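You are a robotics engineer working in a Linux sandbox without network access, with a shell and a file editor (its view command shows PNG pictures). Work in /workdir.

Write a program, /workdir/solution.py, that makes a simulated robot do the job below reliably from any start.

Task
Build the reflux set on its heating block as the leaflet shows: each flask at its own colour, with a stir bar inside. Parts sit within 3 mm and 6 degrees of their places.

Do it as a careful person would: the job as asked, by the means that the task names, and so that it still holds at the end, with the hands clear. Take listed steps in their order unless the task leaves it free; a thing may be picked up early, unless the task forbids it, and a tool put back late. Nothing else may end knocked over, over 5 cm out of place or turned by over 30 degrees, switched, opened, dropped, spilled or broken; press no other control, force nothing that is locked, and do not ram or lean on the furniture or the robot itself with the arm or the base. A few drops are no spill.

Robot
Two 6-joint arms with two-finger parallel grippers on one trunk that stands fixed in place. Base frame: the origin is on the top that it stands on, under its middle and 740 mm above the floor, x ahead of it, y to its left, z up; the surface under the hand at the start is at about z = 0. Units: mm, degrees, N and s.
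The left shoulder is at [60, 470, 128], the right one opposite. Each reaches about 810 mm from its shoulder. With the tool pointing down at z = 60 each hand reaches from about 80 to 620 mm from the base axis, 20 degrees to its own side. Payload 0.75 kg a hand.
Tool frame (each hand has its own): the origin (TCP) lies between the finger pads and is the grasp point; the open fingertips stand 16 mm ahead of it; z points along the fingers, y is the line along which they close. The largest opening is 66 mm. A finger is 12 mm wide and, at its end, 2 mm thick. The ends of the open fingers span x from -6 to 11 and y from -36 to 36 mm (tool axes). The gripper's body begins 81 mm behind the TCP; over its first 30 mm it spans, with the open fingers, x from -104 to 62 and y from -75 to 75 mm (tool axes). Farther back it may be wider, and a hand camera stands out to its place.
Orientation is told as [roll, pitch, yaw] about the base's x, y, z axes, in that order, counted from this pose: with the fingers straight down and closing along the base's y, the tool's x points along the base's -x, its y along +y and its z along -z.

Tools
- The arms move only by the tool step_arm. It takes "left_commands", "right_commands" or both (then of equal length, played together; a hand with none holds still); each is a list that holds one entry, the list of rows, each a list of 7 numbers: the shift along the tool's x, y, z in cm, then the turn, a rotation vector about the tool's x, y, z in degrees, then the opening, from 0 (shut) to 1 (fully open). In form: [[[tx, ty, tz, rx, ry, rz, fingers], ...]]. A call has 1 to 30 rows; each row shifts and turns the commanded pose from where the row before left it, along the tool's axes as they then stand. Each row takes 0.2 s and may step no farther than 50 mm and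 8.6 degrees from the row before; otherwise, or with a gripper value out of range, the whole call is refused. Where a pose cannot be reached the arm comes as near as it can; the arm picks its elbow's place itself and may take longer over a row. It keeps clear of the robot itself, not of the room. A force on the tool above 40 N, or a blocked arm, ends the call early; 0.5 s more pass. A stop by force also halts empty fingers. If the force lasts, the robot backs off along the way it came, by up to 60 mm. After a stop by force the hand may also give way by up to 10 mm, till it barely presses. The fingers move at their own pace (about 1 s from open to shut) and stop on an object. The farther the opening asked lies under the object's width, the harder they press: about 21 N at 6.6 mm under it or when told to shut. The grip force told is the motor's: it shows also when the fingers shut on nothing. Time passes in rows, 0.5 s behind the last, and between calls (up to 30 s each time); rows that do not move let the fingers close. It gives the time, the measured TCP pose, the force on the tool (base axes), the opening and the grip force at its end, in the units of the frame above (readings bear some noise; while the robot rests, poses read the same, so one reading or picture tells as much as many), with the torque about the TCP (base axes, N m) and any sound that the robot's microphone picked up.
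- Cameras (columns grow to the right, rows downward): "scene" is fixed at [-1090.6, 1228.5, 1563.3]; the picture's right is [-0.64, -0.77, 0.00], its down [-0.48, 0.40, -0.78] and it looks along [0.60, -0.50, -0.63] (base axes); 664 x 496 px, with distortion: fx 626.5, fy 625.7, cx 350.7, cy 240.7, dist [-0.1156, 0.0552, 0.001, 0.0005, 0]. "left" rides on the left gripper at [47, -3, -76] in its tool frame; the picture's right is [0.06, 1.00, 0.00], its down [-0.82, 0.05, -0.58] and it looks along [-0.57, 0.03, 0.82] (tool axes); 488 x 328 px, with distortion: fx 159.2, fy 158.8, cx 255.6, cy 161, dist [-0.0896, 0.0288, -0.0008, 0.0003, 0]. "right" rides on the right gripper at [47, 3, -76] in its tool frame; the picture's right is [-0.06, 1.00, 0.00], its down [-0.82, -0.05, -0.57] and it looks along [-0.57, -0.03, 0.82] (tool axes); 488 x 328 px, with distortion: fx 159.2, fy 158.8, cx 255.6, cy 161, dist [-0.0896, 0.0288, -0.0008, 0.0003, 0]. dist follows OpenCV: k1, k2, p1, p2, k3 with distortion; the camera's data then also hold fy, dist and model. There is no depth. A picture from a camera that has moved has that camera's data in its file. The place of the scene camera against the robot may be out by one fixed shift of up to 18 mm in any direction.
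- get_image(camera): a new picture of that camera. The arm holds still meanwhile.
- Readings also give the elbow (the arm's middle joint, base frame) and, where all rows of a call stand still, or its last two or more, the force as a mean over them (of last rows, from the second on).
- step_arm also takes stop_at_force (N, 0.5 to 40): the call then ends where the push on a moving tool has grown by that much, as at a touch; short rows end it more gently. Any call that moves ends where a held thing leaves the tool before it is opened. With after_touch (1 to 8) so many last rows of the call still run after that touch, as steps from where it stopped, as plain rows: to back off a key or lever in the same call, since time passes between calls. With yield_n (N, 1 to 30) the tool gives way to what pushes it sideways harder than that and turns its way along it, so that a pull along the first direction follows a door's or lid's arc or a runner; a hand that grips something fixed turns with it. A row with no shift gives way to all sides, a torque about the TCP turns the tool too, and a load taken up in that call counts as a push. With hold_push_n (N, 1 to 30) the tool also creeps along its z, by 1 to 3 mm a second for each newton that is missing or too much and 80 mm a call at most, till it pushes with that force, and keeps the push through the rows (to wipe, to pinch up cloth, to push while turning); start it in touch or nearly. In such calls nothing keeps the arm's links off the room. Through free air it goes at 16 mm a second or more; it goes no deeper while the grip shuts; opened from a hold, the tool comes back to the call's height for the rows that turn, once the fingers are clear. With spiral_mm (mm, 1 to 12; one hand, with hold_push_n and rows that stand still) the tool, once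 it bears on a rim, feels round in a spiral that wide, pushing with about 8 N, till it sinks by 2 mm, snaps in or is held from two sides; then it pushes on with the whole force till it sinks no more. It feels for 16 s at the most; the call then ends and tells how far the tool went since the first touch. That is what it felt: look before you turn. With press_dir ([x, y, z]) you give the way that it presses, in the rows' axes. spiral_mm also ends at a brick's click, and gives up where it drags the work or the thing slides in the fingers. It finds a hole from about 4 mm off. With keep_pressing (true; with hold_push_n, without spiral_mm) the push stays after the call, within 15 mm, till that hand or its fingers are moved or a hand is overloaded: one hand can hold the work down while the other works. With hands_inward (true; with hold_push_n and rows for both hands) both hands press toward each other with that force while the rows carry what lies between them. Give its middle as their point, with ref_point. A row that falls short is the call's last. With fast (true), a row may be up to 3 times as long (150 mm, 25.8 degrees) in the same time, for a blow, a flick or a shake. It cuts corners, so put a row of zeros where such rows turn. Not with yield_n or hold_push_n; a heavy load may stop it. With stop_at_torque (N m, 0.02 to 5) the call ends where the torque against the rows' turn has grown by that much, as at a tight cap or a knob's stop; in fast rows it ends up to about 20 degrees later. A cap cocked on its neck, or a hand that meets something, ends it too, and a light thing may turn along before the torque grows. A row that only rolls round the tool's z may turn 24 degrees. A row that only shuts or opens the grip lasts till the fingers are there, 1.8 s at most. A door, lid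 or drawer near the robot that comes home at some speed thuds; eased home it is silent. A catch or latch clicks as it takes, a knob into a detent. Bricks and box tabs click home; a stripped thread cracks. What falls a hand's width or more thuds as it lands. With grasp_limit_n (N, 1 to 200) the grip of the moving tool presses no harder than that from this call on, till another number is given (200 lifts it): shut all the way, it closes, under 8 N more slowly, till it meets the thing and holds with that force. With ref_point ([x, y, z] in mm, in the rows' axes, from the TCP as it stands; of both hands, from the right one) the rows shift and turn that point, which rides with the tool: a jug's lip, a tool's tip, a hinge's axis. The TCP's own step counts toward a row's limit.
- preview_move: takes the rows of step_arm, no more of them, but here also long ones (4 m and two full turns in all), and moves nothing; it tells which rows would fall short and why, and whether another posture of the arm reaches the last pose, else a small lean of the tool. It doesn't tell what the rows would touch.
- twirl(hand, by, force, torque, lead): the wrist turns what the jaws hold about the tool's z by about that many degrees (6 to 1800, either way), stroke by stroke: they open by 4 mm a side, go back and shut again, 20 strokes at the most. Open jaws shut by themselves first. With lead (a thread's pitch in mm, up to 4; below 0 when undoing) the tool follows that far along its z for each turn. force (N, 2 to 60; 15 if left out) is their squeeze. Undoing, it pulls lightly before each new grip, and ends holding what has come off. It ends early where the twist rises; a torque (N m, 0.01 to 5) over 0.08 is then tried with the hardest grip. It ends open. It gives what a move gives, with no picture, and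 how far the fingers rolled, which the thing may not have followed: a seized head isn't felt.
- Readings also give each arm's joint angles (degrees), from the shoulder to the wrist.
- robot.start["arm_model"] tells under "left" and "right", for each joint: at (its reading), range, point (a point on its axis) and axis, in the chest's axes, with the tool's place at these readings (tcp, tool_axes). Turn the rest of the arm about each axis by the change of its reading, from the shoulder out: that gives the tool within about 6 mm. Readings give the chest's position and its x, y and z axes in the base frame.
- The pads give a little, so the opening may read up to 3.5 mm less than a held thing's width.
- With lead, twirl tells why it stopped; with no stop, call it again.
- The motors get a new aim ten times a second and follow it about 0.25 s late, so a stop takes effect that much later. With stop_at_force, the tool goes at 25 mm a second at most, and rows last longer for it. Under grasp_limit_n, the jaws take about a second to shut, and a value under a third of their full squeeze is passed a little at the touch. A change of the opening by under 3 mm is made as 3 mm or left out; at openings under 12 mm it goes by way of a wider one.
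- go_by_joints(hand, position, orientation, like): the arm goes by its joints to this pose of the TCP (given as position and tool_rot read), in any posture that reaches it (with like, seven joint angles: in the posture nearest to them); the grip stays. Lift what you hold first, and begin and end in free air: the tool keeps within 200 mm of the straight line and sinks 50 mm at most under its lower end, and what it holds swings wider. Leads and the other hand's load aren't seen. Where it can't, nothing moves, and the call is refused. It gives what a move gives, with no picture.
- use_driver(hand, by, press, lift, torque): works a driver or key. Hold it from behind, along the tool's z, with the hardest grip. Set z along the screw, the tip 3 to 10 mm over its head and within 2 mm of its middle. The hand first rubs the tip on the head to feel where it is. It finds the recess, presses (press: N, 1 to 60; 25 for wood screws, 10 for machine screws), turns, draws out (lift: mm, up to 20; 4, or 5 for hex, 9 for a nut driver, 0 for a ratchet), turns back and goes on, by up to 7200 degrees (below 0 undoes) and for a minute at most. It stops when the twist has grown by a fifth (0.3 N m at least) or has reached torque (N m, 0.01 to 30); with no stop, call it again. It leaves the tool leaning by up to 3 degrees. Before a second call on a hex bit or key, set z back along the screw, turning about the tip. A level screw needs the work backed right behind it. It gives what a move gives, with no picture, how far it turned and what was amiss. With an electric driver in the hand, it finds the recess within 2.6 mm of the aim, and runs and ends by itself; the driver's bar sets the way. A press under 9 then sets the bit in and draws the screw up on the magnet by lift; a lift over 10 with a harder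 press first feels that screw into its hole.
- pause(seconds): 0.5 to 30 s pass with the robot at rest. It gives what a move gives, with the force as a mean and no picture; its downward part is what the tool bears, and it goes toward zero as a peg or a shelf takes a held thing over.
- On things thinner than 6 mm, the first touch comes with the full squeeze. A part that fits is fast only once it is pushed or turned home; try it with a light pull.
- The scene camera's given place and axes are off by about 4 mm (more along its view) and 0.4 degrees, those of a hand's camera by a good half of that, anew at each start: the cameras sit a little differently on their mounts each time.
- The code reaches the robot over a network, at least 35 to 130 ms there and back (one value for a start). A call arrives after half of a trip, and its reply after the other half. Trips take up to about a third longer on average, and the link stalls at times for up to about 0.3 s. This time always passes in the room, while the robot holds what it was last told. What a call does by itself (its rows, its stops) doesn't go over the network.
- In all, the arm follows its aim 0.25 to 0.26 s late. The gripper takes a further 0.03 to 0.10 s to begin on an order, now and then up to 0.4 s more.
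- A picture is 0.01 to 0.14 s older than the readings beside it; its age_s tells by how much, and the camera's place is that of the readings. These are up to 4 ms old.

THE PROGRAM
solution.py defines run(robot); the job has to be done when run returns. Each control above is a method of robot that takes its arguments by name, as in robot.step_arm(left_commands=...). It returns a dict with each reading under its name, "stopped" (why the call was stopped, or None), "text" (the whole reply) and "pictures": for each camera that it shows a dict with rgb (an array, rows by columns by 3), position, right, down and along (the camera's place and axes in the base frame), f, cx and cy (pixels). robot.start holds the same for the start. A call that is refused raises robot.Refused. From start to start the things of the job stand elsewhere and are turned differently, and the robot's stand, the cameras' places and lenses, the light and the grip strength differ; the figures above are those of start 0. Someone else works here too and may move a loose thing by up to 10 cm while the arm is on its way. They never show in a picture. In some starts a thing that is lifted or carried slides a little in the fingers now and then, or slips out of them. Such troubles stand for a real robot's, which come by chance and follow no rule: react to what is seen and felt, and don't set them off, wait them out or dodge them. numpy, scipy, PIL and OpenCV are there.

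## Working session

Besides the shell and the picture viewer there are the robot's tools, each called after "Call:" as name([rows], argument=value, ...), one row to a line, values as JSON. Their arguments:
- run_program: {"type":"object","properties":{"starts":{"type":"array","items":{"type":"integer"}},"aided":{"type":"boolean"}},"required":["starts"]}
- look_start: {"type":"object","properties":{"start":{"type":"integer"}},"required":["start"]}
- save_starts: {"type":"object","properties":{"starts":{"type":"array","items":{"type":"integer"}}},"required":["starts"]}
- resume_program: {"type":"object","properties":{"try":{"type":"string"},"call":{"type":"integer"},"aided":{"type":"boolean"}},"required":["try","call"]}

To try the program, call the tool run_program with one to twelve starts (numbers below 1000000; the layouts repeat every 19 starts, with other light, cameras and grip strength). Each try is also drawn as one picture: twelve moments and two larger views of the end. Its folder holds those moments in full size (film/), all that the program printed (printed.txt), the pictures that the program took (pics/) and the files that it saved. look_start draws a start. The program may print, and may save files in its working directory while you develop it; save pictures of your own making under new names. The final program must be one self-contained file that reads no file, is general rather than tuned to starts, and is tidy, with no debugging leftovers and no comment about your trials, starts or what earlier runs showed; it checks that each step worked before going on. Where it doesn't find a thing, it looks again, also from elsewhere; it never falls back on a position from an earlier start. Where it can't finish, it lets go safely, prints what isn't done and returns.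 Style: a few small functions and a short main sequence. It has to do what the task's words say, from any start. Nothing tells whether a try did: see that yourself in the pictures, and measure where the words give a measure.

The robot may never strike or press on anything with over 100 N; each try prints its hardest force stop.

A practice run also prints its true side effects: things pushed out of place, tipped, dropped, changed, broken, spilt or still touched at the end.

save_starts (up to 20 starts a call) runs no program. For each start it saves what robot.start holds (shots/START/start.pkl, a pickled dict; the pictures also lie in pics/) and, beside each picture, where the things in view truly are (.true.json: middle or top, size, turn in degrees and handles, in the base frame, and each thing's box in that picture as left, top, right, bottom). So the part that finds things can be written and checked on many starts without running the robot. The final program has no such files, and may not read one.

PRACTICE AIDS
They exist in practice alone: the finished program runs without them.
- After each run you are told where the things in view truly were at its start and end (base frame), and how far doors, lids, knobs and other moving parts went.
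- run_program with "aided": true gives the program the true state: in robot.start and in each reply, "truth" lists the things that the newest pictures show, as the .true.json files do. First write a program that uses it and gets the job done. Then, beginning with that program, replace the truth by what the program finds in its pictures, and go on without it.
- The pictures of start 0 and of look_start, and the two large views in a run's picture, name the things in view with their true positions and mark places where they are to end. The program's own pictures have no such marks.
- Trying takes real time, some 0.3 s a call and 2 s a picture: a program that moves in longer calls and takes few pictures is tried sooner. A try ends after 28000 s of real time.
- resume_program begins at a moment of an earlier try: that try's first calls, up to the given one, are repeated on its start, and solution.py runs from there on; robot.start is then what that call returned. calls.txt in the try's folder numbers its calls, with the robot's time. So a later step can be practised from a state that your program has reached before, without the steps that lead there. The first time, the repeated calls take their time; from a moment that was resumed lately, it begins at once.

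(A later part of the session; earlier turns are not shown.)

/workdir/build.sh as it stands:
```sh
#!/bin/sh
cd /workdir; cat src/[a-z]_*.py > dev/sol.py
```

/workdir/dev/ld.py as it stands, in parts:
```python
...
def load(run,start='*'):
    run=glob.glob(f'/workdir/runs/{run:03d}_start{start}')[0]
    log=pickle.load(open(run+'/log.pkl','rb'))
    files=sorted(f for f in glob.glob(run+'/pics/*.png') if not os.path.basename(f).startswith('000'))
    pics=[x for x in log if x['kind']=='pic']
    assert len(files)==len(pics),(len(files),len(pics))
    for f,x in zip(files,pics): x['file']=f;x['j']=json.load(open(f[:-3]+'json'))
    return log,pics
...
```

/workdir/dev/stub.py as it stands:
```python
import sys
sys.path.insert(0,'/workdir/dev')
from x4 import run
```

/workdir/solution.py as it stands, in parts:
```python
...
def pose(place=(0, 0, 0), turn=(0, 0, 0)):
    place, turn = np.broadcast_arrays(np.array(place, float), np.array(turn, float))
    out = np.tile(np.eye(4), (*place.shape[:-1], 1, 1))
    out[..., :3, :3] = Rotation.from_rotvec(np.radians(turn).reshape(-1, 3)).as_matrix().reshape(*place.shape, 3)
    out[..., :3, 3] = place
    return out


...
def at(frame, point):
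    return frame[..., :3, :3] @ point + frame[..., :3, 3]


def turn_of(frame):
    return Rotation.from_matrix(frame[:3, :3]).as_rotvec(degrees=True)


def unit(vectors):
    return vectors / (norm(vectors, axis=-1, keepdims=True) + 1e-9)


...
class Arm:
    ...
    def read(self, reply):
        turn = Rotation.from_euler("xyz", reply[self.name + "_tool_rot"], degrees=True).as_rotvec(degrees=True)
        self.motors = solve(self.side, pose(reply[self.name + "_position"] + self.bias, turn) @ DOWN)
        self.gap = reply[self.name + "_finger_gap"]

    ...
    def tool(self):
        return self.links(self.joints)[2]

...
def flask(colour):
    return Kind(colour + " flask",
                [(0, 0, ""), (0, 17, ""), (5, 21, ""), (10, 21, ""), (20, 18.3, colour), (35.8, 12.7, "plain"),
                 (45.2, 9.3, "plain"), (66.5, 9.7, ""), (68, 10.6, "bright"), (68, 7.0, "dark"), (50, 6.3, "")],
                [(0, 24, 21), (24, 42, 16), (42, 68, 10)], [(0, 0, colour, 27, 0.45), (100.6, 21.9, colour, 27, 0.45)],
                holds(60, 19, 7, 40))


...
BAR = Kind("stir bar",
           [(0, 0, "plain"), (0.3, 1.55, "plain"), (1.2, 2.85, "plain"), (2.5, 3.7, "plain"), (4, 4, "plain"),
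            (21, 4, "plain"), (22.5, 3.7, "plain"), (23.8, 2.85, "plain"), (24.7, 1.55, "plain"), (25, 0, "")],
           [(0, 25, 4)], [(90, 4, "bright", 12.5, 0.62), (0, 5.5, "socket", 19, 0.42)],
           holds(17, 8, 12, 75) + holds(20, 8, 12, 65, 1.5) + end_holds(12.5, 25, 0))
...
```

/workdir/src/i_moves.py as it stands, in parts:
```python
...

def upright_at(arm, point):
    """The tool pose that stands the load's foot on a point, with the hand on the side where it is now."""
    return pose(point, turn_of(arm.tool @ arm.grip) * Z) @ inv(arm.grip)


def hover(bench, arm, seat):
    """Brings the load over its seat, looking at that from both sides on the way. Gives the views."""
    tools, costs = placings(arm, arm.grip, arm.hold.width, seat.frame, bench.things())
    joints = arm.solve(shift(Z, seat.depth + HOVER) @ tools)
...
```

View /tmp/leaf.png

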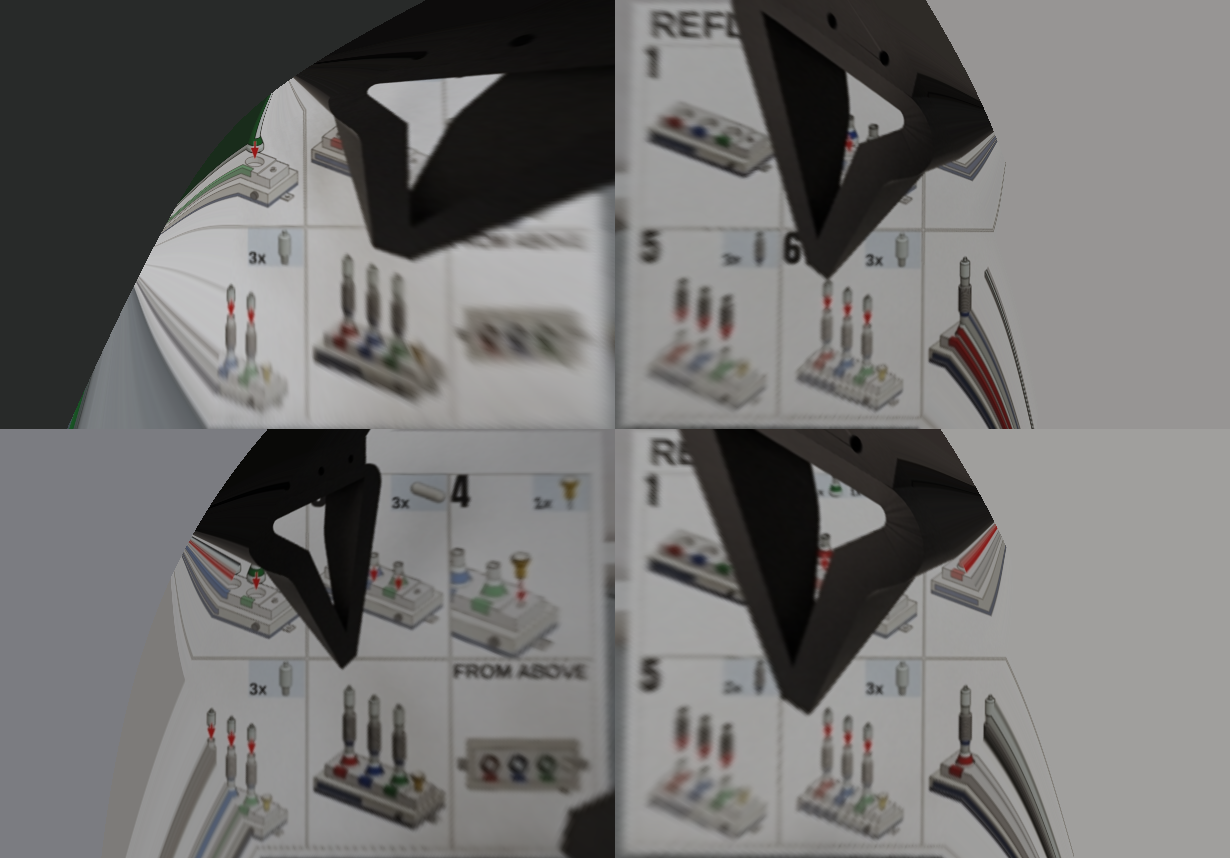

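```bash
cd /workdir && python3 - <<'E'
def sub(f,a,b):
    s=open(f).read();assert s.count(a)==1,(f,a,s.count(a));open(f,'w').write(s.replace(a,b))
sub('src/i_moves.py','''def upright_at(arm, point):
    """The tool pose that stands the load's foot on a point, with the hand on the side where it is now."""
    return pose(point, turn_of(arm.tool @ arm.grip) * Z) @ inv(arm.grip)
''','''def upright_at(arm, point):
    """The tool pose that stands the load's foot on a point, with the hand on the side where it is now.

    A stir bar leans a little away from the hand, so that it falls flat in the flask.
    """
    lean = 10 * (arm.load.kind is BAR) * unit(np.cross(Z, arm.tool[:3, 2]))
    return pose(point, lean) @ pose(turn=turn_of(arm.tool @ arm.grip) * Z) @ inv(arm.grip)
''')
E
./build.sh; cp dev/stub.py solution.py; cat > dev/bars.py <<'E'
"true tilt and offset of the bars in the flasks"
from dv import *
import sys
for run in map(int,sys.argv[1:]):
  n=u=0
  for d in sorted(glob.glob('/workdir/runs/%03d_start*'%run)):
    L=pickle.load(open(d+'/log.pkl','rb'));B=L['block'];S={}
    for x in L['views']:
        for t in x['truth'] or []:
            c=at(inv(B),np.array(t['centre'],float))
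            if 'bar' in t['name'] and 'stand' not in t['name'] and 45<t['centre'][2]<100 and abs(c[0])<20 and abs(c[1])<90 and x['load']!='stir bar': S[round(c[1]/68)]=(t['tilt'],t['centre'][2])
    print(d[-3:],list(S.values()));n+=len(S);u+=sum(v[1]>57 for v in S.values())
  print(run,'standing',u,'of',n)
E
cd dev; python3 bars.py 18 19 | tail -28
```

```text
228 [(90, 54.0), (90, 54.0), (90, 54.0)]
230 [(90, 54.0), (0, 63.0), (90, 54.0)]
231 [(90, 54.0), (29, 62.0), (0, 63.0)]
234 [(144, 61.0), (90, 54.0), (90, 54.0)]
235 [(180, 63.0), (90, 54.0), (90, 54.0)]
236 [(90, 54.0), (0, 63.0), (0, 63.0)]
240 [(90, 54.0), (90, 54.0), (147, 61.0)]
241 [(90, 54.0), (180, 63.0), (90, 54.0)]
243 [(90, 54.0), (90, 54.0), (90, 54.0)]
244 [(147, 61.0), (90, 54.0)]
245 [(90, 54.0), (90, 54.0), (90, 54.0)]
246 [(180, 63.0), (90, 54.0), (90, 54.0)]
18 standing 11 of 35
248 [(90, 54.0), (90, 54.0), (92, 54.0)]
249 [(90, 54.0), (90, 54.0), (90, 54.0)]
251 [(0, 63.0), (90, 54.0), (90, 54.0)]
252 [(28, 62.0), (90, 54.0), (90, 54.0)]
253 [(90, 54.0), (90, 54.0), (90, 54.0)]
255 [(90, 54.0), (90, 54.0), (92, 54.0)]
256 [(90, 54.0), (90, 54.0), (90, 54.0)]
257 [(90, 54.0), (90, 54.0), (40, 61.0)]
258 [(0, 63.0), (90, 54.0), (158, 62.0)]
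261 [(0, 63.0), (90, 54.0), (90, 54.0)]
263 [(90, 54.0), (180, 63.0), (90, 54.0)]
264 [(90, 54.0), (28, 62.0), (0, 63.0)]
19 standing 9 of 36
```

Call:
run_program(starts=[278,279,280,281,282,283,284,285,287,288,291,292], aided=true)

```text
start 278: the program ran to its end; ended at 1348 s after 838 calls; force stops 0; side effects: none; picture: runs/021_start278/film.png
truly, at the start (base frame, mm): red-banded flask middle [347.0, 339.0, 34.0], turned -96.0 degrees; short stir bar middle [402.0, 435.0, 4.0], turned 117.0 degrees; air condenser middle [393.0, -112.0, 70.0], turned -94.0 degrees; guard tube middle [426.0, -39.0, 34.0], turned -98.0 degrees; blue-banded flask middle [308.0, 513.0, 34.0], turned -42.0 degrees; short stir bar middle [114.0, 305.0, 4.0], turned 50.0 degrees; air condenser middle [389.0, -167.0, 70.0], turned -94.0 degrees; guard tube middle [315.0, -193.0, 34.0], turned 25.0 degrees; green-banded flask middle [426.0, 206.0, 34.0], turned -25.0 degrees; short stir bar middle [99.0, 207.0, 4.0], turned 42.0 degrees; air condenser middle [385.0, -222.0, 70.0], turned -94.0 degrees; guard tube middle [461.0, -144.0, 34.0], turned -62.0 degrees; dial thermometer middle [212.0, -291.0, 39.0], turned 164.0 degrees; condenser stand middle [389.0, -167.0, 15.0], turned -94.0 degrees; guard tube stand middle [163.0, -207.0, 17.0], turned -62.0 degrees; stir bar stand middle [258.0, 350.0, 7.0], turned -90.0 degrees
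truly, at the end (base frame, mm): air condenser middle [309.0, 181.0, 155.0], turned 12.0 degrees; guard tube middle [307.0, 45.0, 229.0], turned -90.0 degrees; blue-banded flask middle [309.0, 112.0, 81.0], turned -179.0 degrees; air condenser middle [309.0, 112.0, 155.0], turned -6.0 degrees; guard tube middle [308.0, 181.0, 229.0], turned 159.0 degrees; green-banded flask middle [307.0, 45.0, 81.0], turned -43.0 degrees; air condenser middle [307.0, 45.0, 155.0], turned -104.0 degrees; guard tube middle [309.0, 112.0, 229.0], turned -65.0 degrees; dial thermometer middle [308.0, -8.0, 69.0], turned 119.0 degrees; stir bar stand middle [258.0, 350.0, 7.0], turned -90.0 degrees; guard tube stand middle [163.0, -207.0, 17.0], turned -62.0 degrees; condenser stand middle [389.0, -167.0, 15.0], turned -94.0 degrees; reflux leaflet middle [605.0, 224.0, 133.0], turned -99.0 degrees
] 9.2
   place 0.4 [-0.    0.82 -0.58] [ 59.  27.  56.  33.  52. -41.] view 220
   host 0.67 moved [-0.05  0.38  0.13] side 0.84 off [-0.48 -0.06 -0.24] from [-154.22  148.1    70.09]
   grip2 0.42 [ 0.36  0.23 -1.1 ] 1.8 slid 0.46 [ 0.5  -0.01 -1.54] 2.6
   left [0.59 1.13 0.6  0.  ]
   inspect 0.70 foot [ 0.62  1.43 -0.59] tilt 1.6
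1264 guard tube right [431.78 -38.69  34.28] view 229 call 786
   measure 0.46 moved [-0.08 -0.45  0.54]
   grasp 0.4 w 22/48 lean 55 [-0.03  0.82 -0.57] view 231
   last 0.67 err [ 1.26  1.5  -0.49] [-0.33 -0.56 -0.5 ] gap 20.4
   grip1 0.49 [-0.53 -0.12  1.13] -0.7 slid 0.54 [-0.2  -0.11  1.4 ] 5.0
   place 0.2 [-0.14  0.79 -0.59] [ 51.  18.  69.  44.  60. -60.] view 233
   host 0.65 moved [0.14 0.39 0.21] side 0.75 off [ 0.45 -0.08 -0.  ] from [-129.33 -169.09   49.39]
   grip2 0.61 [ 0.04 -0.93 -1.86] 2.5
   left [-0.17  1.28  1.48  0.  ]
   inspect 0.66 foot [1.01 0.71 0.64] tilt 1.2
The reflux set is built.
END t 1348.1 views 242 calls 838 real 806

start 279: the program ran to its end; ended at 1196 s after 741 calls; force stops 0; side effects: none; picture: runs/021_start279/film.png
truly, at the start (base frame, mm): red-banded flask middle [338.0, 257.0, 34.0], turned 3.0 degrees; short stir bar middle [381.0, 318.0, 4.0], turned -4.0 degrees; air condenser middle [313.0, -190.0, 70.0], turned -79.0 degrees; guard tube middle [376.0, 15.0, 11.0], turned 88.0 degrees; blue-banded flask middle [317.0, 460.0, 34.0], turned 88.0 degrees; short stir bar middle [304.0, 297.0, 4.0], turned -100.0 degrees; air condenser middle [323.0, -244.0, 70.0], turned -79.0 degrees; guard tube middle [335.0, -90.0, 34.0], turned 175.0 degrees; green-banded flask middle [383.0, 135.0, 34.0], turned -115.0 degrees; short stir bar middle [150.0, 152.0, 4.0], turned 162.0 degrees; air condenser middle [334.0, -298.0, 70.0], turned -79.0 degrees; guard tube middle [419.0, -263.0, 34.0], turned -117.0 degrees; dial thermometer middle [61.0, -270.0, 9.0], turned -138.0 degrees; condenser stand middle [323.0, -244.0, 15.0], turned -79.0 degrees; stir bar stand middle [208.0, 300.0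, 7.0], turned -90.0 degrees; guard tube stand middle [99.0, -233.0, 17.0], turned -60.0 degrees
truly, at the end (base frame, mm): red-banded flask middle [259.0, 131.0, 81.0], turned 5.0 degrees; air condenser middle [259.0, 131.0, 155.0], turned 23.0 degrees; guard tube middle [258.0, -6.0, 229.0], turned -119.0 degrees; blue-banded flask middle [259.0, 63.0, 81.0], turned -49.0 degrees; air condenser middle [258.0, -6.0, 155.0], turned 1.0 degrees; guard tube middle [259.0, 131.0, 229.0], turned 150.0 degrees; green-banded flask middle [258.0, -7.0, 81.0], turned -163.0 degrees; air condenser middle [259.0, 63.0, 155.0], turned -103.0 degrees; guard tube middle [259.0, 63.0, 229.0], turned -26.0 degrees; dial thermometer middle [258.0, -58.0, 69.0], turned 100.0 degrees; stir bar stand middle [208.0, 300.0, 7.0], turned -90.0 degrees; condenser stand middle [322.0, -244.0, 15.0], turned -80.0 degrees; guard tube stand middle [99.0, -233.0, 17.0], turned -60.0 degrees
 84.  19.  69. -49.  62.  66.] view 199
   host 0.65 moved [0.18 0.32 0.13] side 0.61 off [ 0.24  0.22 -1.03] from [-145.37  144.36   70.06]
   grip2 0.58 [ 0.12  0.14 -2.79] 5.5 slid 0.60 [-0.79  0.14 -2.63] -0.6
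   left [0.32 0.73 4.99 0.  ]
   inspect 0.62 foot [-0.06  1.66 -0.51] tilt 2.3
1118 guard tube right [373.24  18.3    9.68] view 208 call 693
   measure 0.65 moved [ 0.67 -0.14 -0.38]
   grasp 2.3 w 22/48 lean 95 [ 0.07 -0.   -1.  ] view 210
   last 0.82 err [-1.3   0.08 -0.29] [-0.23  0.06  0.51] gap 20.4
   grip1 0.49 [-0.73  0.14  0.85] -0.4 slid 0.60 [1.06 0.02 7.15] -9.7
   place 0.6 [-0.76  0.64  0.08] [  43.   30.   78.   93.   98. -107.] view 212
   host 0.63 moved [ 0.5  -0.31  0.14] side 0.51 off [-0.67 -0.07 -0.59] from [-123.87 -162.65   91.54]
   grip2 0.47 [ 0.58 -0.43  0.44] -0.4 slid 0.49 [ 0.82 -0.42  0.71] -0.9
   left [0.26 1.13 0.23 0.  ]
   inspect 0.65 foot [-1.72  2.3  -0.97] tilt 1.9
The reflux set is built.
END t 1195.6 views 221 calls 741 real 737

start 280: the program ran to its end; ended at 1177 s after 738 calls; force stops 0; side effects: none; picture: runs/021_start280/film.png
truly, at the start (base frame, mm): red-banded flask middle [375.0, 334.0, 34.0], turned 1.0 degrees; short stir bar middle [305.0, 288.0, 4.0], turned -176.0 degrees; air condenser middle [310.0, -179.0, 70.0], turned -94.0 degrees; guard tube middle [403.0, -265.0, 34.0], turned -91.0 degrees; blue-banded flask middle [427.0, 466.0, 34.0], turned 127.0 degrees; short stir bar middle [364.0, 288.0, 4.0], turned 63.0 degrees; air condenser middle [306.0, -234.0, 70.0], turned -94.0 degrees; guard tube middle [112.0, -322.0, 34.0], turned -94.0 degrees; green-banded flask middle [363.0, 217.0, 34.0], turned -1.0 degrees; short stir bar middle [384.0, 155.0, 4.0], turned -159.0 degrees; air condenser middle [303.0, -289.0, 70.0], turned -94.0 degrees; guard tube middle [387.0, 3.0, 34.0], turned 54.0 degrees; dial thermometer middle [411.0, -219.0, 9.0], turned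 171.0 degrees; condenser stand middle [306.0, -234.0, 15.0], turned -94.0 degrees; guard tube stand middle [170.0, -249.0, 17.0], turned -105.0 degrees; stir bar stand middle [208.0, 300.0, 7.0], turned -90.0 degrees
truly, at the end (base frame, mm): red-banded flask middle [258.0, 130.0, 81.0], turned -15.0 degrees; air condenser middle [258.0, 130.0, 155.0], turned -1.0 degrees; guard tube middle [258.0, 130.0, 229.0], turned 24.0 degrees; blue-banded flask middle [258.0, 63.0, 81.0], turned 34.0 degrees; air condenser middle [258.0, 63.0, 155.0], turned -1.0 degrees; guard tube middle [259.0, -5.0, 229.0], turned -177.0 degrees; green-banded flask middle [259.0, -5.0, 81.0], turned -11.0 degrees; air condenser middle [259.0, -5.0, 155.0], turned -117.0 degrees; guard tube middle [259.0, 63.0, 229.0], turned 60.0 degrees; dial thermometer middle [258.0, -58.0, 69.0], turned -179.0 degrees; stir bar stand middle [208.0, 300.0, 7.0], turned -90.0 degrees; condenser stand middle [306.0, -234.0, 15.0], turned -94.0 degrees; guard tube stand middle [170.0, -249.0, 17.0], turned -105.0 degrees
.8 ] [-0.09 -0.44  0.34] gap 20.5
   grip1 0.62 [-0.76 -0.13  1.77] -1.2
   place 0.2 [-0.4   0.69 -0.6 ] [ 54.  26.  57.  49.  75. -69.] view 197
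   host 0.70 moved [-0.01 -0.04  0.07] side 0.77 off [-0.36 -0.46 -0.28] from [-160.39 -162.33   -5.71]
   grip2 0.66 [ 0.16 -0.49 -2.63] 1.7
   left [0.63 1.18 1.17 0.  ]
   inspect 0.66 foot [ 0.27  0.85 -0.6 ] tilt 1.0
1093 guard tube right [ 114.8  -320.71   34.5 ] view 206 call 688
   measure 0.63 moved [ 0.57  0.14 -0.83]
   grasp 2.2 w 22/48 lean 35 [-0.57 -0.04 -0.82] view 208
   last 0.66 err [ 0.28  0.31 -0.45] [-0.11  0.69  0.21] gap 20.3
   grip1 0.76 [-1.17 -0.16 -0.05] 0.1
   place 0.5 [-0.1   0.58 -0.81] [ 58.  11.  71.  24.  71. -45.] view 210
   host 0.76 moved [ 0.03 -0.05  0.04] side 0.62 off [ 0.28 -0.02  0.45] from [-143.15 -170.52    6.12]
   grip2 0.63 [0.52 0.34 0.43] 0.4
   left [0.65 2.52 0.37 0.  ]
   inspect 0.74 foot [-0.69  1.69 -0.19] tilt 2.6
The reflux set is built.
END t 1176.8 views 219 calls 738 real 727

start 281: the program ran to its end; ended at 2792 s after 1752 calls; force stops 0; side effects: none; picture: runs/021_start281/film.png
truly, at the start (base frame, mm): red-banded flask middle [349.0, 300.0, 34.0], turned -126.0 degrees; air condenser middle [344.0, -172.0, 70.0], turned -94.0 degrees; guard tube middle [272.0, -174.0, 34.0], turned 130.0 degrees; blue-banded flask middle [374.0, 402.0, 34.0], turned -171.0 degrees; short stir bar middle [291.0, 237.0, 4.0], turned -43.0 degrees; air condenser middle [340.0, -227.0, 70.0], turned -94.0 degrees; guard tube middle [268.0, -221.0, 11.0], turned -90.0 degrees; green-banded flask middle [385.0, 82.0, 34.0], turned 94.0 degrees; short stir bar middle [138.0, 110.0, 4.0], turned -70.0 degrees; air condenser middle [336.0, -282.0, 70.0], turned -94.0 degrees; guard tube middle [353.0, -86.0, 34.0], turned 16.0 degrees; dial thermometer middle [141.0, -268.0, 9.0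], turned -18.0 degrees; reflux leaflet middle [542.0, 118.0, 133.0], turned -87.0 degrees; condenser stand middle [340.0, -227.0, 15.0], turned -94.0 degrees; guard tube stand middle [218.0, -240.0, 17.0], turned -90.0 degrees; stir bar stand middle [198.0, 335.0, 7.0], turned -63.0 degrees
truly, at the end (base frame, mm): red-banded flask middle [257.0, 129.0, 81.0], turned -129.0 degrees; air condenser middle [344.0, -172.0, 70.0], turned -94.0 degrees; guard tube middle [272.0, -174.0, 34.0], turned 130.0 degrees; blue-banded flask middle [258.0, 61.0, 81.0], turned 98.0 degrees; short stir bar middle [256.0, 130.0, 54.0], turned -38.0 degrees; air condenser middle [340.0, -227.0, 70.0], turned -94.0 degrees; guard tube middle [268.0, -221.0, 11.0], turned -90.0 degrees; green-banded flask middle [258.0, -7.0, 81.0], turned 74.0 degrees; air condenser middle [336.0, -282.0, 70.0], turned -94.0 degrees; guard tube middle [353.0, -86.0, 34.0], turned 16.0 degrees; stir bar stand middle [198.0, 336.0, 7.0], turned -64.0 degrees; guard tube stand middle [218.0, -240.0, 17.0], turned -90.0 degrees; condenser stand middle [340.0, -227.0, 15.0], turned -94.0 degrees
.83 off [-0.44 -0.08 -0.08] from [-158.88 -147.74    3.63]
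   grip2 0.50 [0.93 0.25 0.13] 1.2 slid 0.35 [10.23  0.15  3.36] 0.4
   left [-0.11  1.29 -1.38  0.  ]
   shade 0.61 share 0.90
   shade 0.59 share 0.71
   shade 0.80 share 0.69
   shade 0.27 share 0.72
677 thermometer right [ 151.22 -265.14    8.72] view 135 call 408
   measure 0.08 moved [-1.67  1.65 -0.31]
   again 0.11 moved [18.5  14.21  1.43]
Trying again, since the thermometer is no longer where it was.
Trying again, since no thermometer was found.
Trying again, since no thermometer was found.
Trying again, since no thermometer was found.
Trying again, since no thermometer was found.
Trying again, since no thermometer was found.
Trying again, since no thermometer was found.
Trying again, since no thermometer was found.
Trying again, since no thermometer was found.
Stopped, since a thermometer could not be built in.
Not built in: 1 x thermometer, 3 x condenser, 3 x guard tube.
END t 2792.2 views 785 calls 1752 real 1360

start 282: the program ran to its end; ended at 1233 s after 799 calls; force stops 0; side effects: none; picture: runs/021_start282/film.png
truly, at the start (base frame, mm): red-banded flask middle [336.0, 388.0, 34.0], turned -66.0 degrees; short stir bar middle [121.0, 267.0, 4.0], turned -170.0 degrees; air condenser middle [453.0, -74.0, 70.0], turned -93.0 degrees; guard tube middle [281.0, -188.0, 11.0], turned -130.0 degrees; blue-banded flask middle [325.0, 461.0, 34.0], turned -156.0 degrees; short stir bar middle [121.0, 321.0, 4.0], turned 47.0 degrees; air condenser middle [450.0, -129.0, 70.0], turned -93.0 degrees; guard tube middle [413.0, -323.0, 34.0], turned -65.0 degrees; green-banded flask middle [439.0, 179.0, 34.0], turned -67.0 degrees; short stir bar middle [275.0, 246.0, 4.0], turned -51.0 degrees; air condenser middle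 [448.0, -184.0, 70.0], turned -93.0 degrees; guard tube middle [453.0, -290.0, 34.0], turned 8.0 degrees; dial thermometer middle [38.0, -270.0, 9.0], turned 88.0 degrees; condenser stand middle [450.0, -129.0, 15.0], turned -93.0 degrees; guard tube stand middle [168.0, -208.0, 17.0], turned -124.0 degrees; stir bar stand middle [258.0, 350.0, 7.0], turned -90.0 degrees
truly, at the end (base frame, mm): red-banded flask middle [309.0, 180.0, 81.0], turned -56.0 degrees; air condenser middle [307.0, 113.0, 155.0], turned -35.0 degrees; guard tube middle [309.0, 45.0, 229.0], turned 24.0 degrees; blue-banded flask middle [307.0, 112.0, 81.0], turned 93.0 degrees; air condenser middle [309.0, 45.0, 155.0], turned -71.0 degrees; guard tube middle [307.0, 112.0, 229.0], turned -94.0 degrees; green-banded flask middle [309.0, 45.0, 81.0], turned -96.0 degrees; air condenser middle [309.0, 180.0, 155.0], turned -121.0 degrees; guard tube middle [309.0, 180.0, 229.0], turned 146.0 degrees; dial thermometer middle [308.0, -8.0, 69.0], turned 116.0 degrees; stir bar stand middle [258.0, 350.0, 7.0], turned -90.0 degrees; guard tube stand middle [168.0, -208.0, 17.0], turned -124.0 degrees
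 grip1 0.61 [-0.19  0.14  0.33] -0.0
   place 0.5 [-0.14  0.81 -0.57] [ 56.  31.  50.  41.  61. -52.] view 213
   host 0.65 moved [-0.21  0.33 -0.13] side 0.56 off [-0.4  -0.06 -0.03] from [-115.09  122.55   33.91]
   grip2 0.68 [ 0.07 -0.79 -1.71] 1.1
   left [-0.02  0.36  0.93  0.  ]
   inspect 0.67 foot [ 0.14  0.91 -0.62] tilt 1.1
1148 guard tube right [ 289.17 -187.     10.01] view 222 call 747
   measure 0.63 moved [-0.58  0.1  -0.67]
   grasp 0.9 w 22/48 lean 55 [-0.43  0.37 -0.82] view 224
   last 0.76 err [-0.6  -0.43 -0.75] [-0.15 -0.31  0.43] gap 20.4
   grip1 0.47 [0.3  0.1  1.06] 0.1 slid 0.56 [1.31 0.14 1.71] 9.3
   place 0.3 [ 0.14  0.8  -0.58] [ 57.  10.  81.  30.  40. -37.] view 226
   host 0.68 moved [-0.18  0.39 -0.05] side 0.71 off [0.16 0.07 0.69] from [-132.19  163.09   40.14]
   grip2 0.70 [ 2.72  0.25 -0.52] 1.0
   left [-0.53  3.67  1.31  0.  ]
   inspect 0.67 foot [-0.2   1.83 -0.15] tilt 2.1
The reflux set is built.
END t 1233.2 views 235 calls 799 real 756

start 283: the program ran to its end; ended at 1270 s after 766 calls; force stops 0; side effects: none; picture: runs/021_start283/film.png
truly, at the start (base frame, mm): red-banded flask middle [348.0, 269.0, 34.0], turned 63.0 degrees; short stir bar middle [169.0, 366.0, 18.0], turned -95.0 degrees; air condenser middle [275.0, -209.0, 70.0], turned -91.0 degrees; guard tube middle [164.0, -124.0, 28.0], turned 131.0 degrees; blue-banded flask middle [302.0, 425.0, 34.0], turned 88.0 degrees; short stir bar middle [-15.0, 267.0, 4.0], turned 157.0 degrees; air condenser middle [274.0, -264.0, 70.0], turned -91.0 degrees; guard tube middle [287.0, -70.0, 34.0], turned -42.0 degrees; green-banded flask middle [321.0, 141.0, 34.0], turned 164.0 degrees; short stir bar middle [136.0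, 212.0, 4.0], turned 111.0 degrees; air condenser middle [273.0, -319.0, 70.0], turned -91.0 degrees; guard tube middle [282.0, 13.0, 34.0], turned -114.0 degrees; dial thermometer middle [331.0, -75.0, 9.0], turned 136.0 degrees; condenser stand middle [274.0, -264.0, 15.0], turned -91.0 degrees; reflux leaflet middle [556.0, 14.0, 133.0], turned -91.0 degrees; guard tube stand middle [168.0, -240.0, 17.0], turned -90.0 degrees
truly, at the end (base frame, mm): red-banded flask middle [209.0, 131.0, 81.0], turned 42.0 degrees; air condenser middle [209.0, 131.0, 155.0], turned 0.0 degrees; guard tube middle [207.0, -6.0, 229.0], turned -138.0 degrees; blue-banded flask middle [209.0, 63.0, 81.0], turned -39.0 degrees; air condenser middle [209.0, 63.0, 155.0], turned -6.0 degrees; guard tube middle [209.0, 131.0, 229.0], turned -92.0 degrees; green-banded flask middle [208.0, -6.0, 81.0], turned 152.0 degrees; air condenser middle [207.0, -6.0, 155.0], turned -106.0 degrees; guard tube middle [209.0, 63.0, 229.0], turned 176.0 degrees; dial thermometer middle [208.0, -58.0, 69.0], turned 170.0 degrees; stir bar stand middle [165.0, 326.0, 7.0], turned -94.0 degrees; condenser stand middle [274.0, -264.0, 15.0], turned -92.0 degrees; guard tube stand middle [168.0, -240.0, 17.0], turned -90.0 degrees

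   place 0.1 [-0.08  0.41 -0.91] [ 70.  31.  34.  12.  93. -27.] view 208
   host 0.75 moved [0.23 0.06 0.2 ] side 0.67 off [-0.05  0.84  0.23] from [-139.04 -164.48  -20.41]
   grip2 0.70 [ 1.1  -0.09 -0.99] 1.6
   left [ 0.83 -0.26  0.04  0.  ]
   inspect 0.62 foot [-1.28  1.54  0.23] tilt 3.2
1182 guard tube left [ 159.41 -127.81   25.99] view 217 call 718
   measure 0.62 moved [-0.8  -0.16  2.52]
   grasp 3.5 w 22/48 lean 55 [ 0.11 -0.21 -0.97] view 219
   last 0.76 err [-0.08 -0.46 -2.99] [-4.66 -0.12 -2.69] gap 20.5
   grip1 0.58 [-0.22  0.13 -0.74] 1.0 slid 0.69 [0.09 0.26 0.75] 5.1
   place 0.4 [ 0.81  0.14 -0.56] [ 93.  34.  45. -58. 106.  88.] view 221
   host 0.62 moved [-0.49 -0.59 -0.5 ] side 0.81 off [ 0.44 -0.32  0.13] from [ -77.89 -200.56  -29.02]
   grip2 0.56 [-0.27 -0.46  2.48] 0.3 slid 0.57 [-0.26 -0.45  2.51] 0.4
   left [ 0.45 -0.01  0.82  0.  ]
   inspect 0.66 foot [ 1.48 -0.76 -0.1 ] tilt 2.3
The reflux set is built.
END t 1270.0 views 229 calls 766 real 789

start 284: the program ran to its end; ended at 1199 s after 748 calls; force stops 0; side effects: none; picture: runs/021_start284/film.png
truly, at the start (base frame, mm): red-banded flask middle [426.0, 260.0, 34.0], turned 132.0 degrees; short stir bar middle [371.0, 323.0, 4.0], turned 99.0 degrees; air condenser middle [339.0, -197.0, 70.0], turned -69.0 degrees; guard tube middle [394.0, 120.0, 34.0], turned 137.0 degrees; blue-banded flask middle [457.0, 425.0, 34.0], turned -32.0 degrees; short stir bar middle [147.0, 196.0, 4.0], turned -99.0 degrees; air condenser middle [359.0, -249.0, 70.0], turned -69.0 degrees; guard tube middle [239.0, -354.0, 34.0], turned 125.0 degrees; green-banded flask middle [334.0, 235.0, 34.0], turned -47.0 degrees; short stir bar middle [284.0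, 265.0, 4.0], turned -46.0 degrees; air condenser middle [378.0, -300.0, 70.0], turned -69.0 degrees; guard tube middle [397.0, -51.0, 34.0], turned 33.0 degrees; dial thermometer middle [330.0, -58.0, 9.0], turned 6.0 degrees; stir bar stand middle [208.0, 300.0, 7.0], turned -90.0 degrees; condenser stand middle [359.0, -249.0, 15.0], turned -69.0 degrees; reflux leaflet middle [611.0, -37.0, 133.0], turned -96.0 degrees
truly, at the end (base frame, mm): red-banded flask middle [257.0, 131.0, 81.0], turned 97.0 degrees; air condenser middle [258.0, 63.0, 155.0], turned 0.0 degrees; guard tube middle [257.0, 131.0, 229.0], turned 114.0 degrees; blue-banded flask middle [258.0, 63.0, 81.0], turned -120.0 degrees; air condenser middle [258.0, -6.0, 155.0], turned -79.0 degrees; guard tube middle [258.0, 63.0, 229.0], turned 90.0 degrees; green-banded flask middle [258.0, -7.0, 81.0], turned -114.0 degrees; air condenser middle [257.0, 131.0, 155.0], turned -92.0 degrees; guard tube middle [258.0, -6.0, 229.0], turned 51.0 degrees; dial thermometer middle [258.0, -58.0, 69.0], turned 118.0 degrees; stir bar stand middle [208.0, 300.0, 7.0], turned -90.0 degrees; guard tube stand middle [222.0, -257.0, 17.0], turned -104.0 degrees; condenser stand middle [358.0, -249.0, 15.0], turned -69.0 degrees
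9
   place 0.5 [-0.28  0.77 -0.57] [ 56.  19.  69.  49.  62. -66.] view 201
   host 0.67 moved [ 0.13  0.1  -0.07] side 0.75 off [-0.69 -1.18 -0.63] from [-149.23 -171.75  -14.89]
   grip2 0.56 [ 0.12 -0.49 -1.34] -0.4 slid 0.56 [ 0.1  -0.49 -1.33] -0.4
   left [0.73 1.   0.97 0.  ]
   inspect 0.67 foot [ 1.15  1.91 -0.25] tilt 2.6
1129 guard tube right [398.97 -48.24  34.11] view 210 call 700
   measure 0.60 moved [-0.22 -0.26 -0.23]
   grasp 0.3 w 22/48 lean 55 [-0.31  0.76 -0.58] view 212
   last 0.79 err [-0.99  1.09 -2.35] [ 0.15 -0.49  0.19] gap 20.5
   grip1 0.60 [-1.13 -0.14  1.38] -1.0 slid 0.68 [-1.24 -0.23  2.07] 4.3
   place 0.2 [-0.52  0.62 -0.6 ] [ 48.  19.  67.  53.  85. -83.] view 214
   host 0.66 moved [-0.22  0.33  0.27] side 0.62 off [ 0.01 -1.1  -0.76] from [-163.42 -151.32    3.87]
   grip2 0.63 [ 1.41 -1.2  -1.23] 1.1
   left [1.2  2.85 1.1  0.  ]
   inspect 0.67 foot [-0.78  2.09 -0.22] tilt 2.0
The reflux set is built.
END t 1199.1 views 223 calls 748 real 735

start 285: the program ran to its end; ended at 1236 s after 772 calls; force stops 0; side effects: none; picture: runs/021_start285/film.png
truly, at the start (base frame, mm): red-banded flask middle [363.0, 362.0, 34.0], turned 108.0 degrees; short stir bar middle [231.0, 376.0, 4.0], turned -156.0 degrees; air condenser middle [388.0, -200.0, 70.0], turned -96.0 degrees; guard tube middle [266.0, -178.0, 34.0], turned -111.0 degrees; blue-banded flask middle [285.0, 516.0, 34.0], turned 126.0 degrees; short stir bar middle [312.0, 271.0, 4.0], turned -27.0 degrees; air condenser middle [382.0, -255.0, 70.0], turned -96.0 degrees; guard tube middle [400.0, 67.0, 34.0], turned 143.0 degrees; green-banded flask middle [381.0, 147.0, 34.0], turned -126.0 degrees; short stir bar middle [74.0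, 218.0, 4.0], turned -118.0 degrees; air condenser middle [376.0, -310.0, 70.0], turned -96.0 degrees; guard tube middle [281.0, -356.0, 34.0], turned 161.0 degrees; dial thermometer middle [367.0, -87.0, 9.0], turned -94.0 degrees; condenser stand middle [382.0, -255.0, 15.0], turned -96.0 degrees; reflux leaflet middle [568.0, 124.0, 133.0], turned -86.0 degrees; guard tube stand middle [218.0, -240.0, 17.0], turned -90.0 degrees
truly, at the end (base frame, mm): red-banded flask middle [258.0, 131.0, 81.0], turned 94.0 degrees; air condenser middle [258.0, 131.0, 155.0], turned 17.0 degrees; guard tube middle [258.0, -6.0, 229.0], turned -163.0 degrees; blue-banded flask middle [259.0, 63.0, 81.0], turned -14.0 degrees; air condenser middle [259.0, 63.0, 155.0], turned 2.0 degrees; guard tube middle [259.0, 63.0, 229.0], turned 166.0 degrees; green-banded flask middle [258.0, -6.0, 81.0], turned -142.0 degrees; air condenser middle [258.0, -6.0, 155.0], turned -101.0 degrees; guard tube middle [258.0, 131.0, 229.0], turned -45.0 degrees; dial thermometer middle [258.0, -58.0, 69.0], turned -125.0 degrees; guard tube stand middle [218.0, -240.0, 17.0], turned -90.0 degrees; condenser stand middle [381.0, -255.0, 15.0], turned -97.0 degrees; stir bar stand middle [123.0, 216.0, 7.0], turned -116.0 degrees
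[-0.5   0.92  0.43  0.  ]
   inspect 0.63 foot [-0.25  1.77 -0.14] tilt 1.8
1130 guard tube right [ 264.83 -178.12   33.83] view 215 call 707
   measure 0.56 moved [ 0.18 -0.41 -0.35]
   grasp 1.2 w 22/48 lean 45 [-0.7   0.08 -0.71] view 217
   last 0.73 err [ 1.13  0.16 -0.84] [-0.47  0.31 -0.24] gap 20.4
   grip1 0.57 [-1.12  0.33 -0.08] -0.1 slid 0.76 [-1.38  0.23  4.69] 4.5 TAKEN
   place 0.2 [-0.38  0.66 -0.64] [ 49.  13.  74.  48.  77. -76.] view 219
   host 0.67 moved [0.27 0.33 0.19] side 0.64 off [ 0.25  0.61 -0.28] from [-122.92 -178.32   26.62]
   grip2 0.42 [ 0.18 -0.84 -2.82] -2.3 slid 0.62 [ 0.05 -0.78 -4.79] -5.4 TAKEN
   place 0.0 [-0.35  0.61 -0.71] [ 51.  15.  70.  42.  79. -71.] view 224
   host 0.67 moved [0.19 0.3  0.27] side 0.70 off [-0.21 -0.6  -1.13] from [-151.86 -160.6   -27.89]
   grip2 0.73 [2.52 0.63 2.1 ] 1.1
   left [0.28 2.5  1.34 0.  ]
   inspect 0.67 foot [ 0.64  2.14 -0.09] tilt 1.3
The reflux set is built.
END t 1235.6 views 233 calls 772 real 763

start 287: the program ran to its end; ended at 1220 s after 762 calls; force stops 0; side effects: none; picture: runs/021_start287/film.png
truly, at the start (base frame, mm): red-banded flask middle [362.0, 335.0, 34.0], turned -96.0 degrees; short stir bar middle [258.0, 390.0, 18.0], turned -90.0 degrees; air condenser middle [469.0, -59.0, 70.0], turned -111.0 degrees; guard tube middle [212.0, -252.0, 34.0], turned -54.0 degrees; blue-banded flask middle [438.0, 425.0, 34.0], turned -60.0 degrees; short stir bar middle [113.0, 282.0, 4.0], turned -174.0 degrees; air condenser middle [449.0, -110.0, 70.0], turned -111.0 degrees; guard tube middle [475.0, 91.0, 34.0], turned -42.0 degrees; green-banded flask middle [473.0, 174.0, 34.0], turned 73.0 degrees; short stir bar middle [156.0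, 120.0, 4.0], turned 110.0 degrees; air condenser middle [429.0, -162.0, 70.0], turned -111.0 degrees; guard tube middle [241.0, -144.0, 34.0], turned 93.0 degrees; dial thermometer middle [381.0, -88.0, 9.0], turned 1.0 degrees; guard tube stand middle [286.0, -241.0, 17.0], turned -84.0 degrees; condenser stand middle [449.0, -110.0, 15.0], turned -111.0 degrees; stir bar stand middle [258.0, 350.0, 7.0], turned -90.0 degrees
truly, at the end (base frame, mm): red-banded flask middle [307.0, 181.0, 81.0], turned -107.0 degrees; air condenser middle [308.0, 45.0, 155.0], turned -90.0 degrees; guard tube middle [308.0, 44.0, 229.0], turned -137.0 degrees; blue-banded flask middle [308.0, 112.0, 81.0], turned -136.0 degrees; air condenser middle [308.0, 112.0, 155.0], turned -65.0 degrees; guard tube middle [307.0, 181.0, 229.0], turned -74.0 degrees; green-banded flask middle [308.0, 45.0, 81.0], turned 54.0 degrees; air condenser middle [307.0, 181.0, 155.0], turned -62.0 degrees; guard tube middle [309.0, 112.0, 229.0], turned 151.0 degrees; dial thermometer middle [308.0, -8.0, 69.0], turned 75.0 degrees; stir bar stand middle [258.0, 350.0, 7.0], turned -90.0 degrees; guard tube stand middle [286.0, -241.0, 17.0], turned -84.0 degrees
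 place 0.3 [ 0.7   0.41 -0.58] [ 76.  17.  71. -54. 104.  98.] view 205
   host 0.60 moved [ 0.12 -0.78  0.51] side 0.62 off [-0.43 -0.07 -0.04] from [ -63.58 -201.62  -43.32]
   grip2 0.44 [ 0.24  0.09 -0.82] 1.6 slid 0.43 [ 0.23  0.09 -0.9 ] 1.7
   left [ 0.1  -0.2   0.64  0.  ]
   inspect 0.71 foot [ 2.1  -0.26 -0.49] tilt 1.5
1138 guard tube right [ 218.91 -247.33   34.82] view 214 call 710
   measure 0.47 moved [-0.49 -0.15 -0.93]
   grasp 0.8 w 22/48 lean 45 [-0.71 -0.02 -0.7 ] view 216
   last 0.59 err [ 0.48  1.29 -0.49] [ 0.5  -0.67  0.17] gap 20.7
   grip1 0.49 [-0.01 -0.14 -0.17] 0.3 slid 0.62 [-0.12 -0.33  5.2 ] 5.2
   place 0.4 [-0.12  0.69 -0.71] [ 54.  22.  58.  33.  69. -50.] view 218
   host 0.66 moved [ 0.16  0.63 -0.17] side 0.64 off [-0.49 -1.11  0.21] from [-143.97  163.88   35.21]
   grip2 0.69 [ 1.31 -0.92  1.8 ] 0.6
   left [0.63 0.3  1.   0.  ]
   inspect 0.65 foot [ 0.89  1.12 -0.23] tilt 1.5
The reflux set is built.
END t 1220.1 views 227 calls 762 real 747

start 288: the program ran to its end; ended at 1268 s after 783 calls; force stops 0; side effects: none; picture: runs/021_start288/film.png
truly, at the start (base frame, mm): red-banded flask middle [451.0, 269.0, 34.0], turned -56.0 degrees; short stir bar middle [137.0, 324.0, 4.0], turned -168.0 degrees; air condenser middle [419.0, -150.0, 70.0], turned -121.0 degrees; guard tube middle [352.0, -327.0, 34.0], turned -28.0 degrees; blue-banded flask middle [375.0, 370.0, 34.0], turned -124.0 degrees; short stir bar middle [388.0, 234.0, 4.0], turned -89.0 degrees; air condenser middle [390.0, -197.0, 70.0], turned -121.0 degrees; guard tube middle [240.0, -306.0, 34.0], turned 110.0 degrees; green-banded flask middle [372.0, 300.0, 34.0], turned -74.0 degrees; short stir bar middle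 [202.0, 231.0, 4.0], turned 25.0 degrees; air condenser middle [362.0, -244.0, 70.0], turned -121.0 degrees; guard tube middle [439.0, -36.0, 34.0], turned 134.0 degrees; dial thermometer middle [198.0, -103.0, 9.0], turned -85.0 degrees; guard tube stand middle [268.0, -190.0, 17.0], turned -90.0 degrees; condenser stand middle [390.0, -197.0, 15.0], turned -121.0 degrees; reflux leaflet middle [609.0, 42.0, 133.0], turned -87.0 degrees
truly, at the end (base frame, mm): red-banded flask middle [308.0, 181.0, 81.0], turned -93.0 degrees; air condenser middle [308.0, 112.0, 155.0], turned -30.0 degrees; guard tube middle [308.0, 181.0, 229.0], turned 119.0 degrees; blue-banded flask middle [308.0, 112.0, 81.0], turned -121.0 degrees; air condenser middle [307.0, 44.0, 155.0], turned -131.0 degrees; guard tube middle [307.0, 44.0, 229.0], turned -111.0 degrees; green-banded flask middle [307.0, 44.0, 81.0], turned -83.0 degrees; air condenser middle [308.0, 181.0, 155.0], turned -157.0 degrees; guard tube middle [308.0, 113.0, 229.0], turned 130.0 degrees; dial thermometer middle [308.0, -8.0, 69.0], turned 162.0 degrees; stir bar stand middle [258.0, 350.0, 7.0], turned -90.0 degrees; guard tube stand middle [268.0, -190.0, 17.0], turned -90.0 degrees; condenser stand middle [390.0, -197.0, 15.0], turned -121.0 degrees
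place 0.3 [-0.14  0.81 -0.57] [ 56.  30.  51.  41.  60. -52.] view 207
   host 0.67 moved [-0.01 -0.17  0.53] side 0.67 off [ 0.04  1.16 -0.78] from [-115.61  123.39   43.11]
   grip2 0.55 [ 0.32 -0.27 -0.61] 0.5 slid 0.56 [ 0.22 -0.24 -0.34] -0.0
   left [-1.07  0.26  0.67  0.  ]
   inspect 0.54 foot [ 0.66  0.91 -0.37] tilt 1.8
1187 guard tube right [ 235.49 -309.47   34.6 ] view 216 call 731
   measure 0.58 moved [ 0.36 -0.56 -1.17]
   grasp 1.5 w 22/48 lean 35 [-0.09 -0.56 -0.82] view 218
   last 0.70 err [ 0.16 -0.27 -0.99] [0.1  0.19 0.02] gap 20.5
   grip1 0.58 [-1.52  0.24  0.74] -1.0 slid 0.67 [-2.    0.25  4.64] 2.4
   place 0.5 [ 0.43  0.36 -0.83] [ 70.  23.  52. -17.  75.  30.] view 220
   host 0.75 moved [-0.    0.1   0.14] side 0.81 off [-0.18 -0.09 -0.4 ] from [-75.04 198.74 -47.36]
   grip2 0.63 [ 0.88 -0.04 -0.4 ] -0.2
   left [ 0.28  1.07 -0.52  0.  ]
   inspect 0.60 foot [ 0.56  0.67 -0.17] tilt 1.6
The reflux set is built.
END t 1267.8 views 229 calls 783 real 760

start 291: the program ran to its end; ended at 1282 s after 768 calls; force stops 0; side effects: none; picture: runs/021_start291/film.png
truly, at the start (base frame, mm): red-banded flask middle [325.0, 372.0, 34.0], turned -98.0 degrees; short stir bar middle [216.0, 366.0, 4.0], turned -21.0 degrees; air condenser middle [318.0, -169.0, 70.0], turned -94.0 degrees; guard tube middle [398.0, -279.0, 34.0], turned -104.0 degrees; blue-banded flask middle [366.0, 293.0, 34.0], turned 74.0 degrees; short stir bar middle [117.0, 223.0, 18.0], turned -94.0 degrees; air condenser middle [314.0, -224.0, 70.0], turned -94.0 degrees; guard tube middle [129.0, -322.0, 34.0], turned 139.0 degrees; green-banded flask middle [290.0, 260.0, 34.0], turned 73.0 degrees; short stir bar middle [237.0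, 230.0, 4.0], turned -48.0 degrees; air condenser middle [310.0, -279.0, 70.0], turned -94.0 degrees; guard tube middle [343.0, -52.0, 34.0], turned 150.0 degrees; dial thermometer middle [401.0, -197.0, 9.0], turned 147.0 degrees; condenser stand middle [314.0, -224.0, 15.0], turned -94.0 degrees; guard tube stand middle [218.0, -240.0, 17.0], turned -90.0 degrees; reflux leaflet middle [529.0, 116.0, 133.0], turned -97.0 degrees
truly, at the end (base frame, mm): red-banded flask middle [257.0, 129.0, 81.0], turned -91.0 degrees; air condenser middle [257.0, 130.0, 155.0], turned -2.0 degrees; guard tube middle [257.0, 130.0, 229.0], turned 20.0 degrees; blue-banded flask middle [257.0, 63.0, 81.0], turned 63.0 degrees; air condenser middle [257.0, 63.0, 155.0], turned -6.0 degrees; guard tube middle [257.0, 63.0, 229.0], turned 79.0 degrees; green-banded flask middle [257.0, -6.0, 81.0], turned 105.0 degrees; air condenser middle [257.0, -6.0, 155.0], turned -123.0 degrees; guard tube middle [257.0, -6.0, 229.0], turned 117.0 degrees; dial thermometer middle [258.0, -57.0, 69.0], turned 100.0 degrees; guard tube stand middle [218.0, -240.0, 17.0], turned -90.0 degrees; condenser stand middle [314.0, -224.0, 15.0], turned -95.0 degrees; stir bar stand middle [117.0, 224.0, 7.0], turned -94.0 degrees
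slid 0.68 [-0.32  0.34  1.18] 1.9
   place 0.5 [-0.14  0.81 -0.57] [ 58.  14.  77.  45.  52. -58.] view 207
   host 0.69 moved [-0.48  0.08  0.07] side 0.74 off [-0.02  0.01 -0.33] from [-128.29 -169.98   59.85]
   grip2 0.76 [ 0.51  0.55 -1.08] 0.6
   left [-0.98  2.84  1.14  0.  ]
   inspect 0.68 foot [ 0.02  1.17 -1.05] tilt 0.8
1206 guard tube right [340.8  -56.75  34.32] view 216 call 721
   measure 0.66 moved [0.25 0.49 0.1 ]
   grasp 1.4 w 22/48 lean 25 [-0.42  0.06 -0.91] view 218
   last 0.66 err [ 0.81 -0.87 -0.54] [ 0.28  0.14 -0.38] gap 20.8
   grip1 0.55 [-0.44 -0.33 -0.11] 0.3 slid 0.64 [-1.54 -0.42  5.91] 2.9
   place 0.2 [-0.33  0.27 -0.9 ] [ 57.  32.  35.  27. 108. -73.] view 220
   host 0.79 moved [-0.06  0.02 -0.04] side 0.73 off [-0.34  0.23  0.08] from [ -64.63 -198.03  -50.83]
   grip2 0.62 [ 0.83 -0.49 -0.54] 0.4
   left [ 0.68 -0.7   0.24  0.  ]
   inspect 0.69 foot [-0.62  1.38 -0.65] tilt 1.8
The reflux set is built.
END t 1282.1 views 228 calls 768 real 766

start 292: the program ran to its end; ended at 1194 s after 757 calls; force stops 0; side effects: none; picture: runs/021_start292/film.png
truly, at the start (base frame, mm): red-banded flask middle [402.0, 303.0, 34.0], turned -85.0 degrees; short stir bar middle [150.0, 351.0, 4.0], turned 23.0 degrees; air condenser middle [362.0, -209.0, 70.0], turned -79.0 degrees; guard tube middle [182.0, -242.0, 34.0], turned -40.0 degrees; blue-banded flask middle [230.0, 397.0, 34.0], turned 96.0 degrees; short stir bar middle [168.0, 214.0, 18.0], turned -72.0 degrees; air condenser middle [373.0, -263.0, 70.0], turned -79.0 degrees; guard tube middle [278.0, -156.0, 34.0], turned 159.0 degrees; green-banded flask middle [414.0, 156.0, 34.0], turned 34.0 degrees; short stir bar middle [412.0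, 79.0, 4.0], turned -33.0 degrees; air condenser middle [383.0, -317.0, 70.0], turned -79.0 degrees; guard tube middle [448.0, -223.0, 34.0], turned 163.0 degrees; dial thermometer middle [484.0, -175.0, 9.0], turned -89.0 degrees; condenser stand middle [373.0, -263.0, 15.0], turned -79.0 degrees; guard tube stand middle [268.0, -290.0, 17.0], turned -90.0 degrees; stir bar stand middle [168.0, 214.0, 7.0], turned -72.0 degrees
truly, at the end (base frame, mm): red-banded flask middle [309.0, 80.0, 81.0], turned -92.0 degrees; air condenser middle [309.0, 80.0, 155.0], turned -4.0 degrees; guard tube middle [309.0, 12.0, 229.0], turned 14.0 degrees; blue-banded flask middle [309.0, 12.0, 81.0], turned 125.0 degrees; air condenser middle [307.0, -56.0, 155.0], turned -24.0 degrees; guard tube middle [307.0, -56.0, 229.0], turned 160.0 degrees; green-banded flask middle [307.0, -56.0, 81.0], turned -12.0 degrees; air condenser middle [309.0, 12.0, 155.0], turned -96.0 degrees; guard tube middle [309.0, 80.0, 229.0], turned 178.0 degrees; dial thermometer middle [308.0, -107.0, 69.0], turned 100.0 degrees; guard tube stand middle [268.0, -290.0, 17.0], turned -90.0 degrees; condenser stand middle [372.0, -264.0, 15.0], turned -79.0 degrees; stir bar stand middle [168.0, 215.0, 7.0], turned -72.0 degrees
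  grip1 0.42 [-0.81 -0.44  0.65] 0.0 slid 0.57 [-0.88 -0.59  1.17] 2.1
   place 0.4 [ 0.71  0.41 -0.57] [ 75.  10.  82. -46.  53.  62.] view 202
   host 0.54 moved [-0.29 -0.06  0.18] side 0.57 off [ 0.01  0.54 -0.51] from [-91.95 202.18  -6.05]
   grip2 0.60 [ 0.38  0.62 -0.93] -2.1
   left [0.34 1.6  0.65 0.  ]
   inspect 0.71 foot [ 0.78  1.18 -0.29] tilt 2.2
1119 guard tube right [ 276.21 -158.04   33.91] view 211 call 706
   measure 0.56 moved [ 0.4   0.96 -0.73]
   grasp 1.2 w 22/48 lean 45 [ 0.02  0.71 -0.71] view 213
   last 0.57 err [ 0.21 -0.14 -0.82] [ 0.28 -0.14  0.29] gap 20.3
   grip1 0.61 [-0.69 -0.18 -0.2 ] 0.2
   place 0.3 [-0.    0.71 -0.71] [ 47.   1.  88.  34.  59. -52.] view 215
   host 0.69 moved [-0.2   0.26 -0.05] side 0.70 off [-0.04 -0.35 -0.21] from [-154.95  168.72  -30.23]
   grip2 0.65 [-0.48 -0.56 -1.1 ] -1.6
   left [0.49 2.54 1.41 0.  ]
   inspect 0.76 foot [-0.26  1.64 -0.62] tilt 1.6
The reflux set is built.
END t 1193.9 views 224 calls 757 real 740
```

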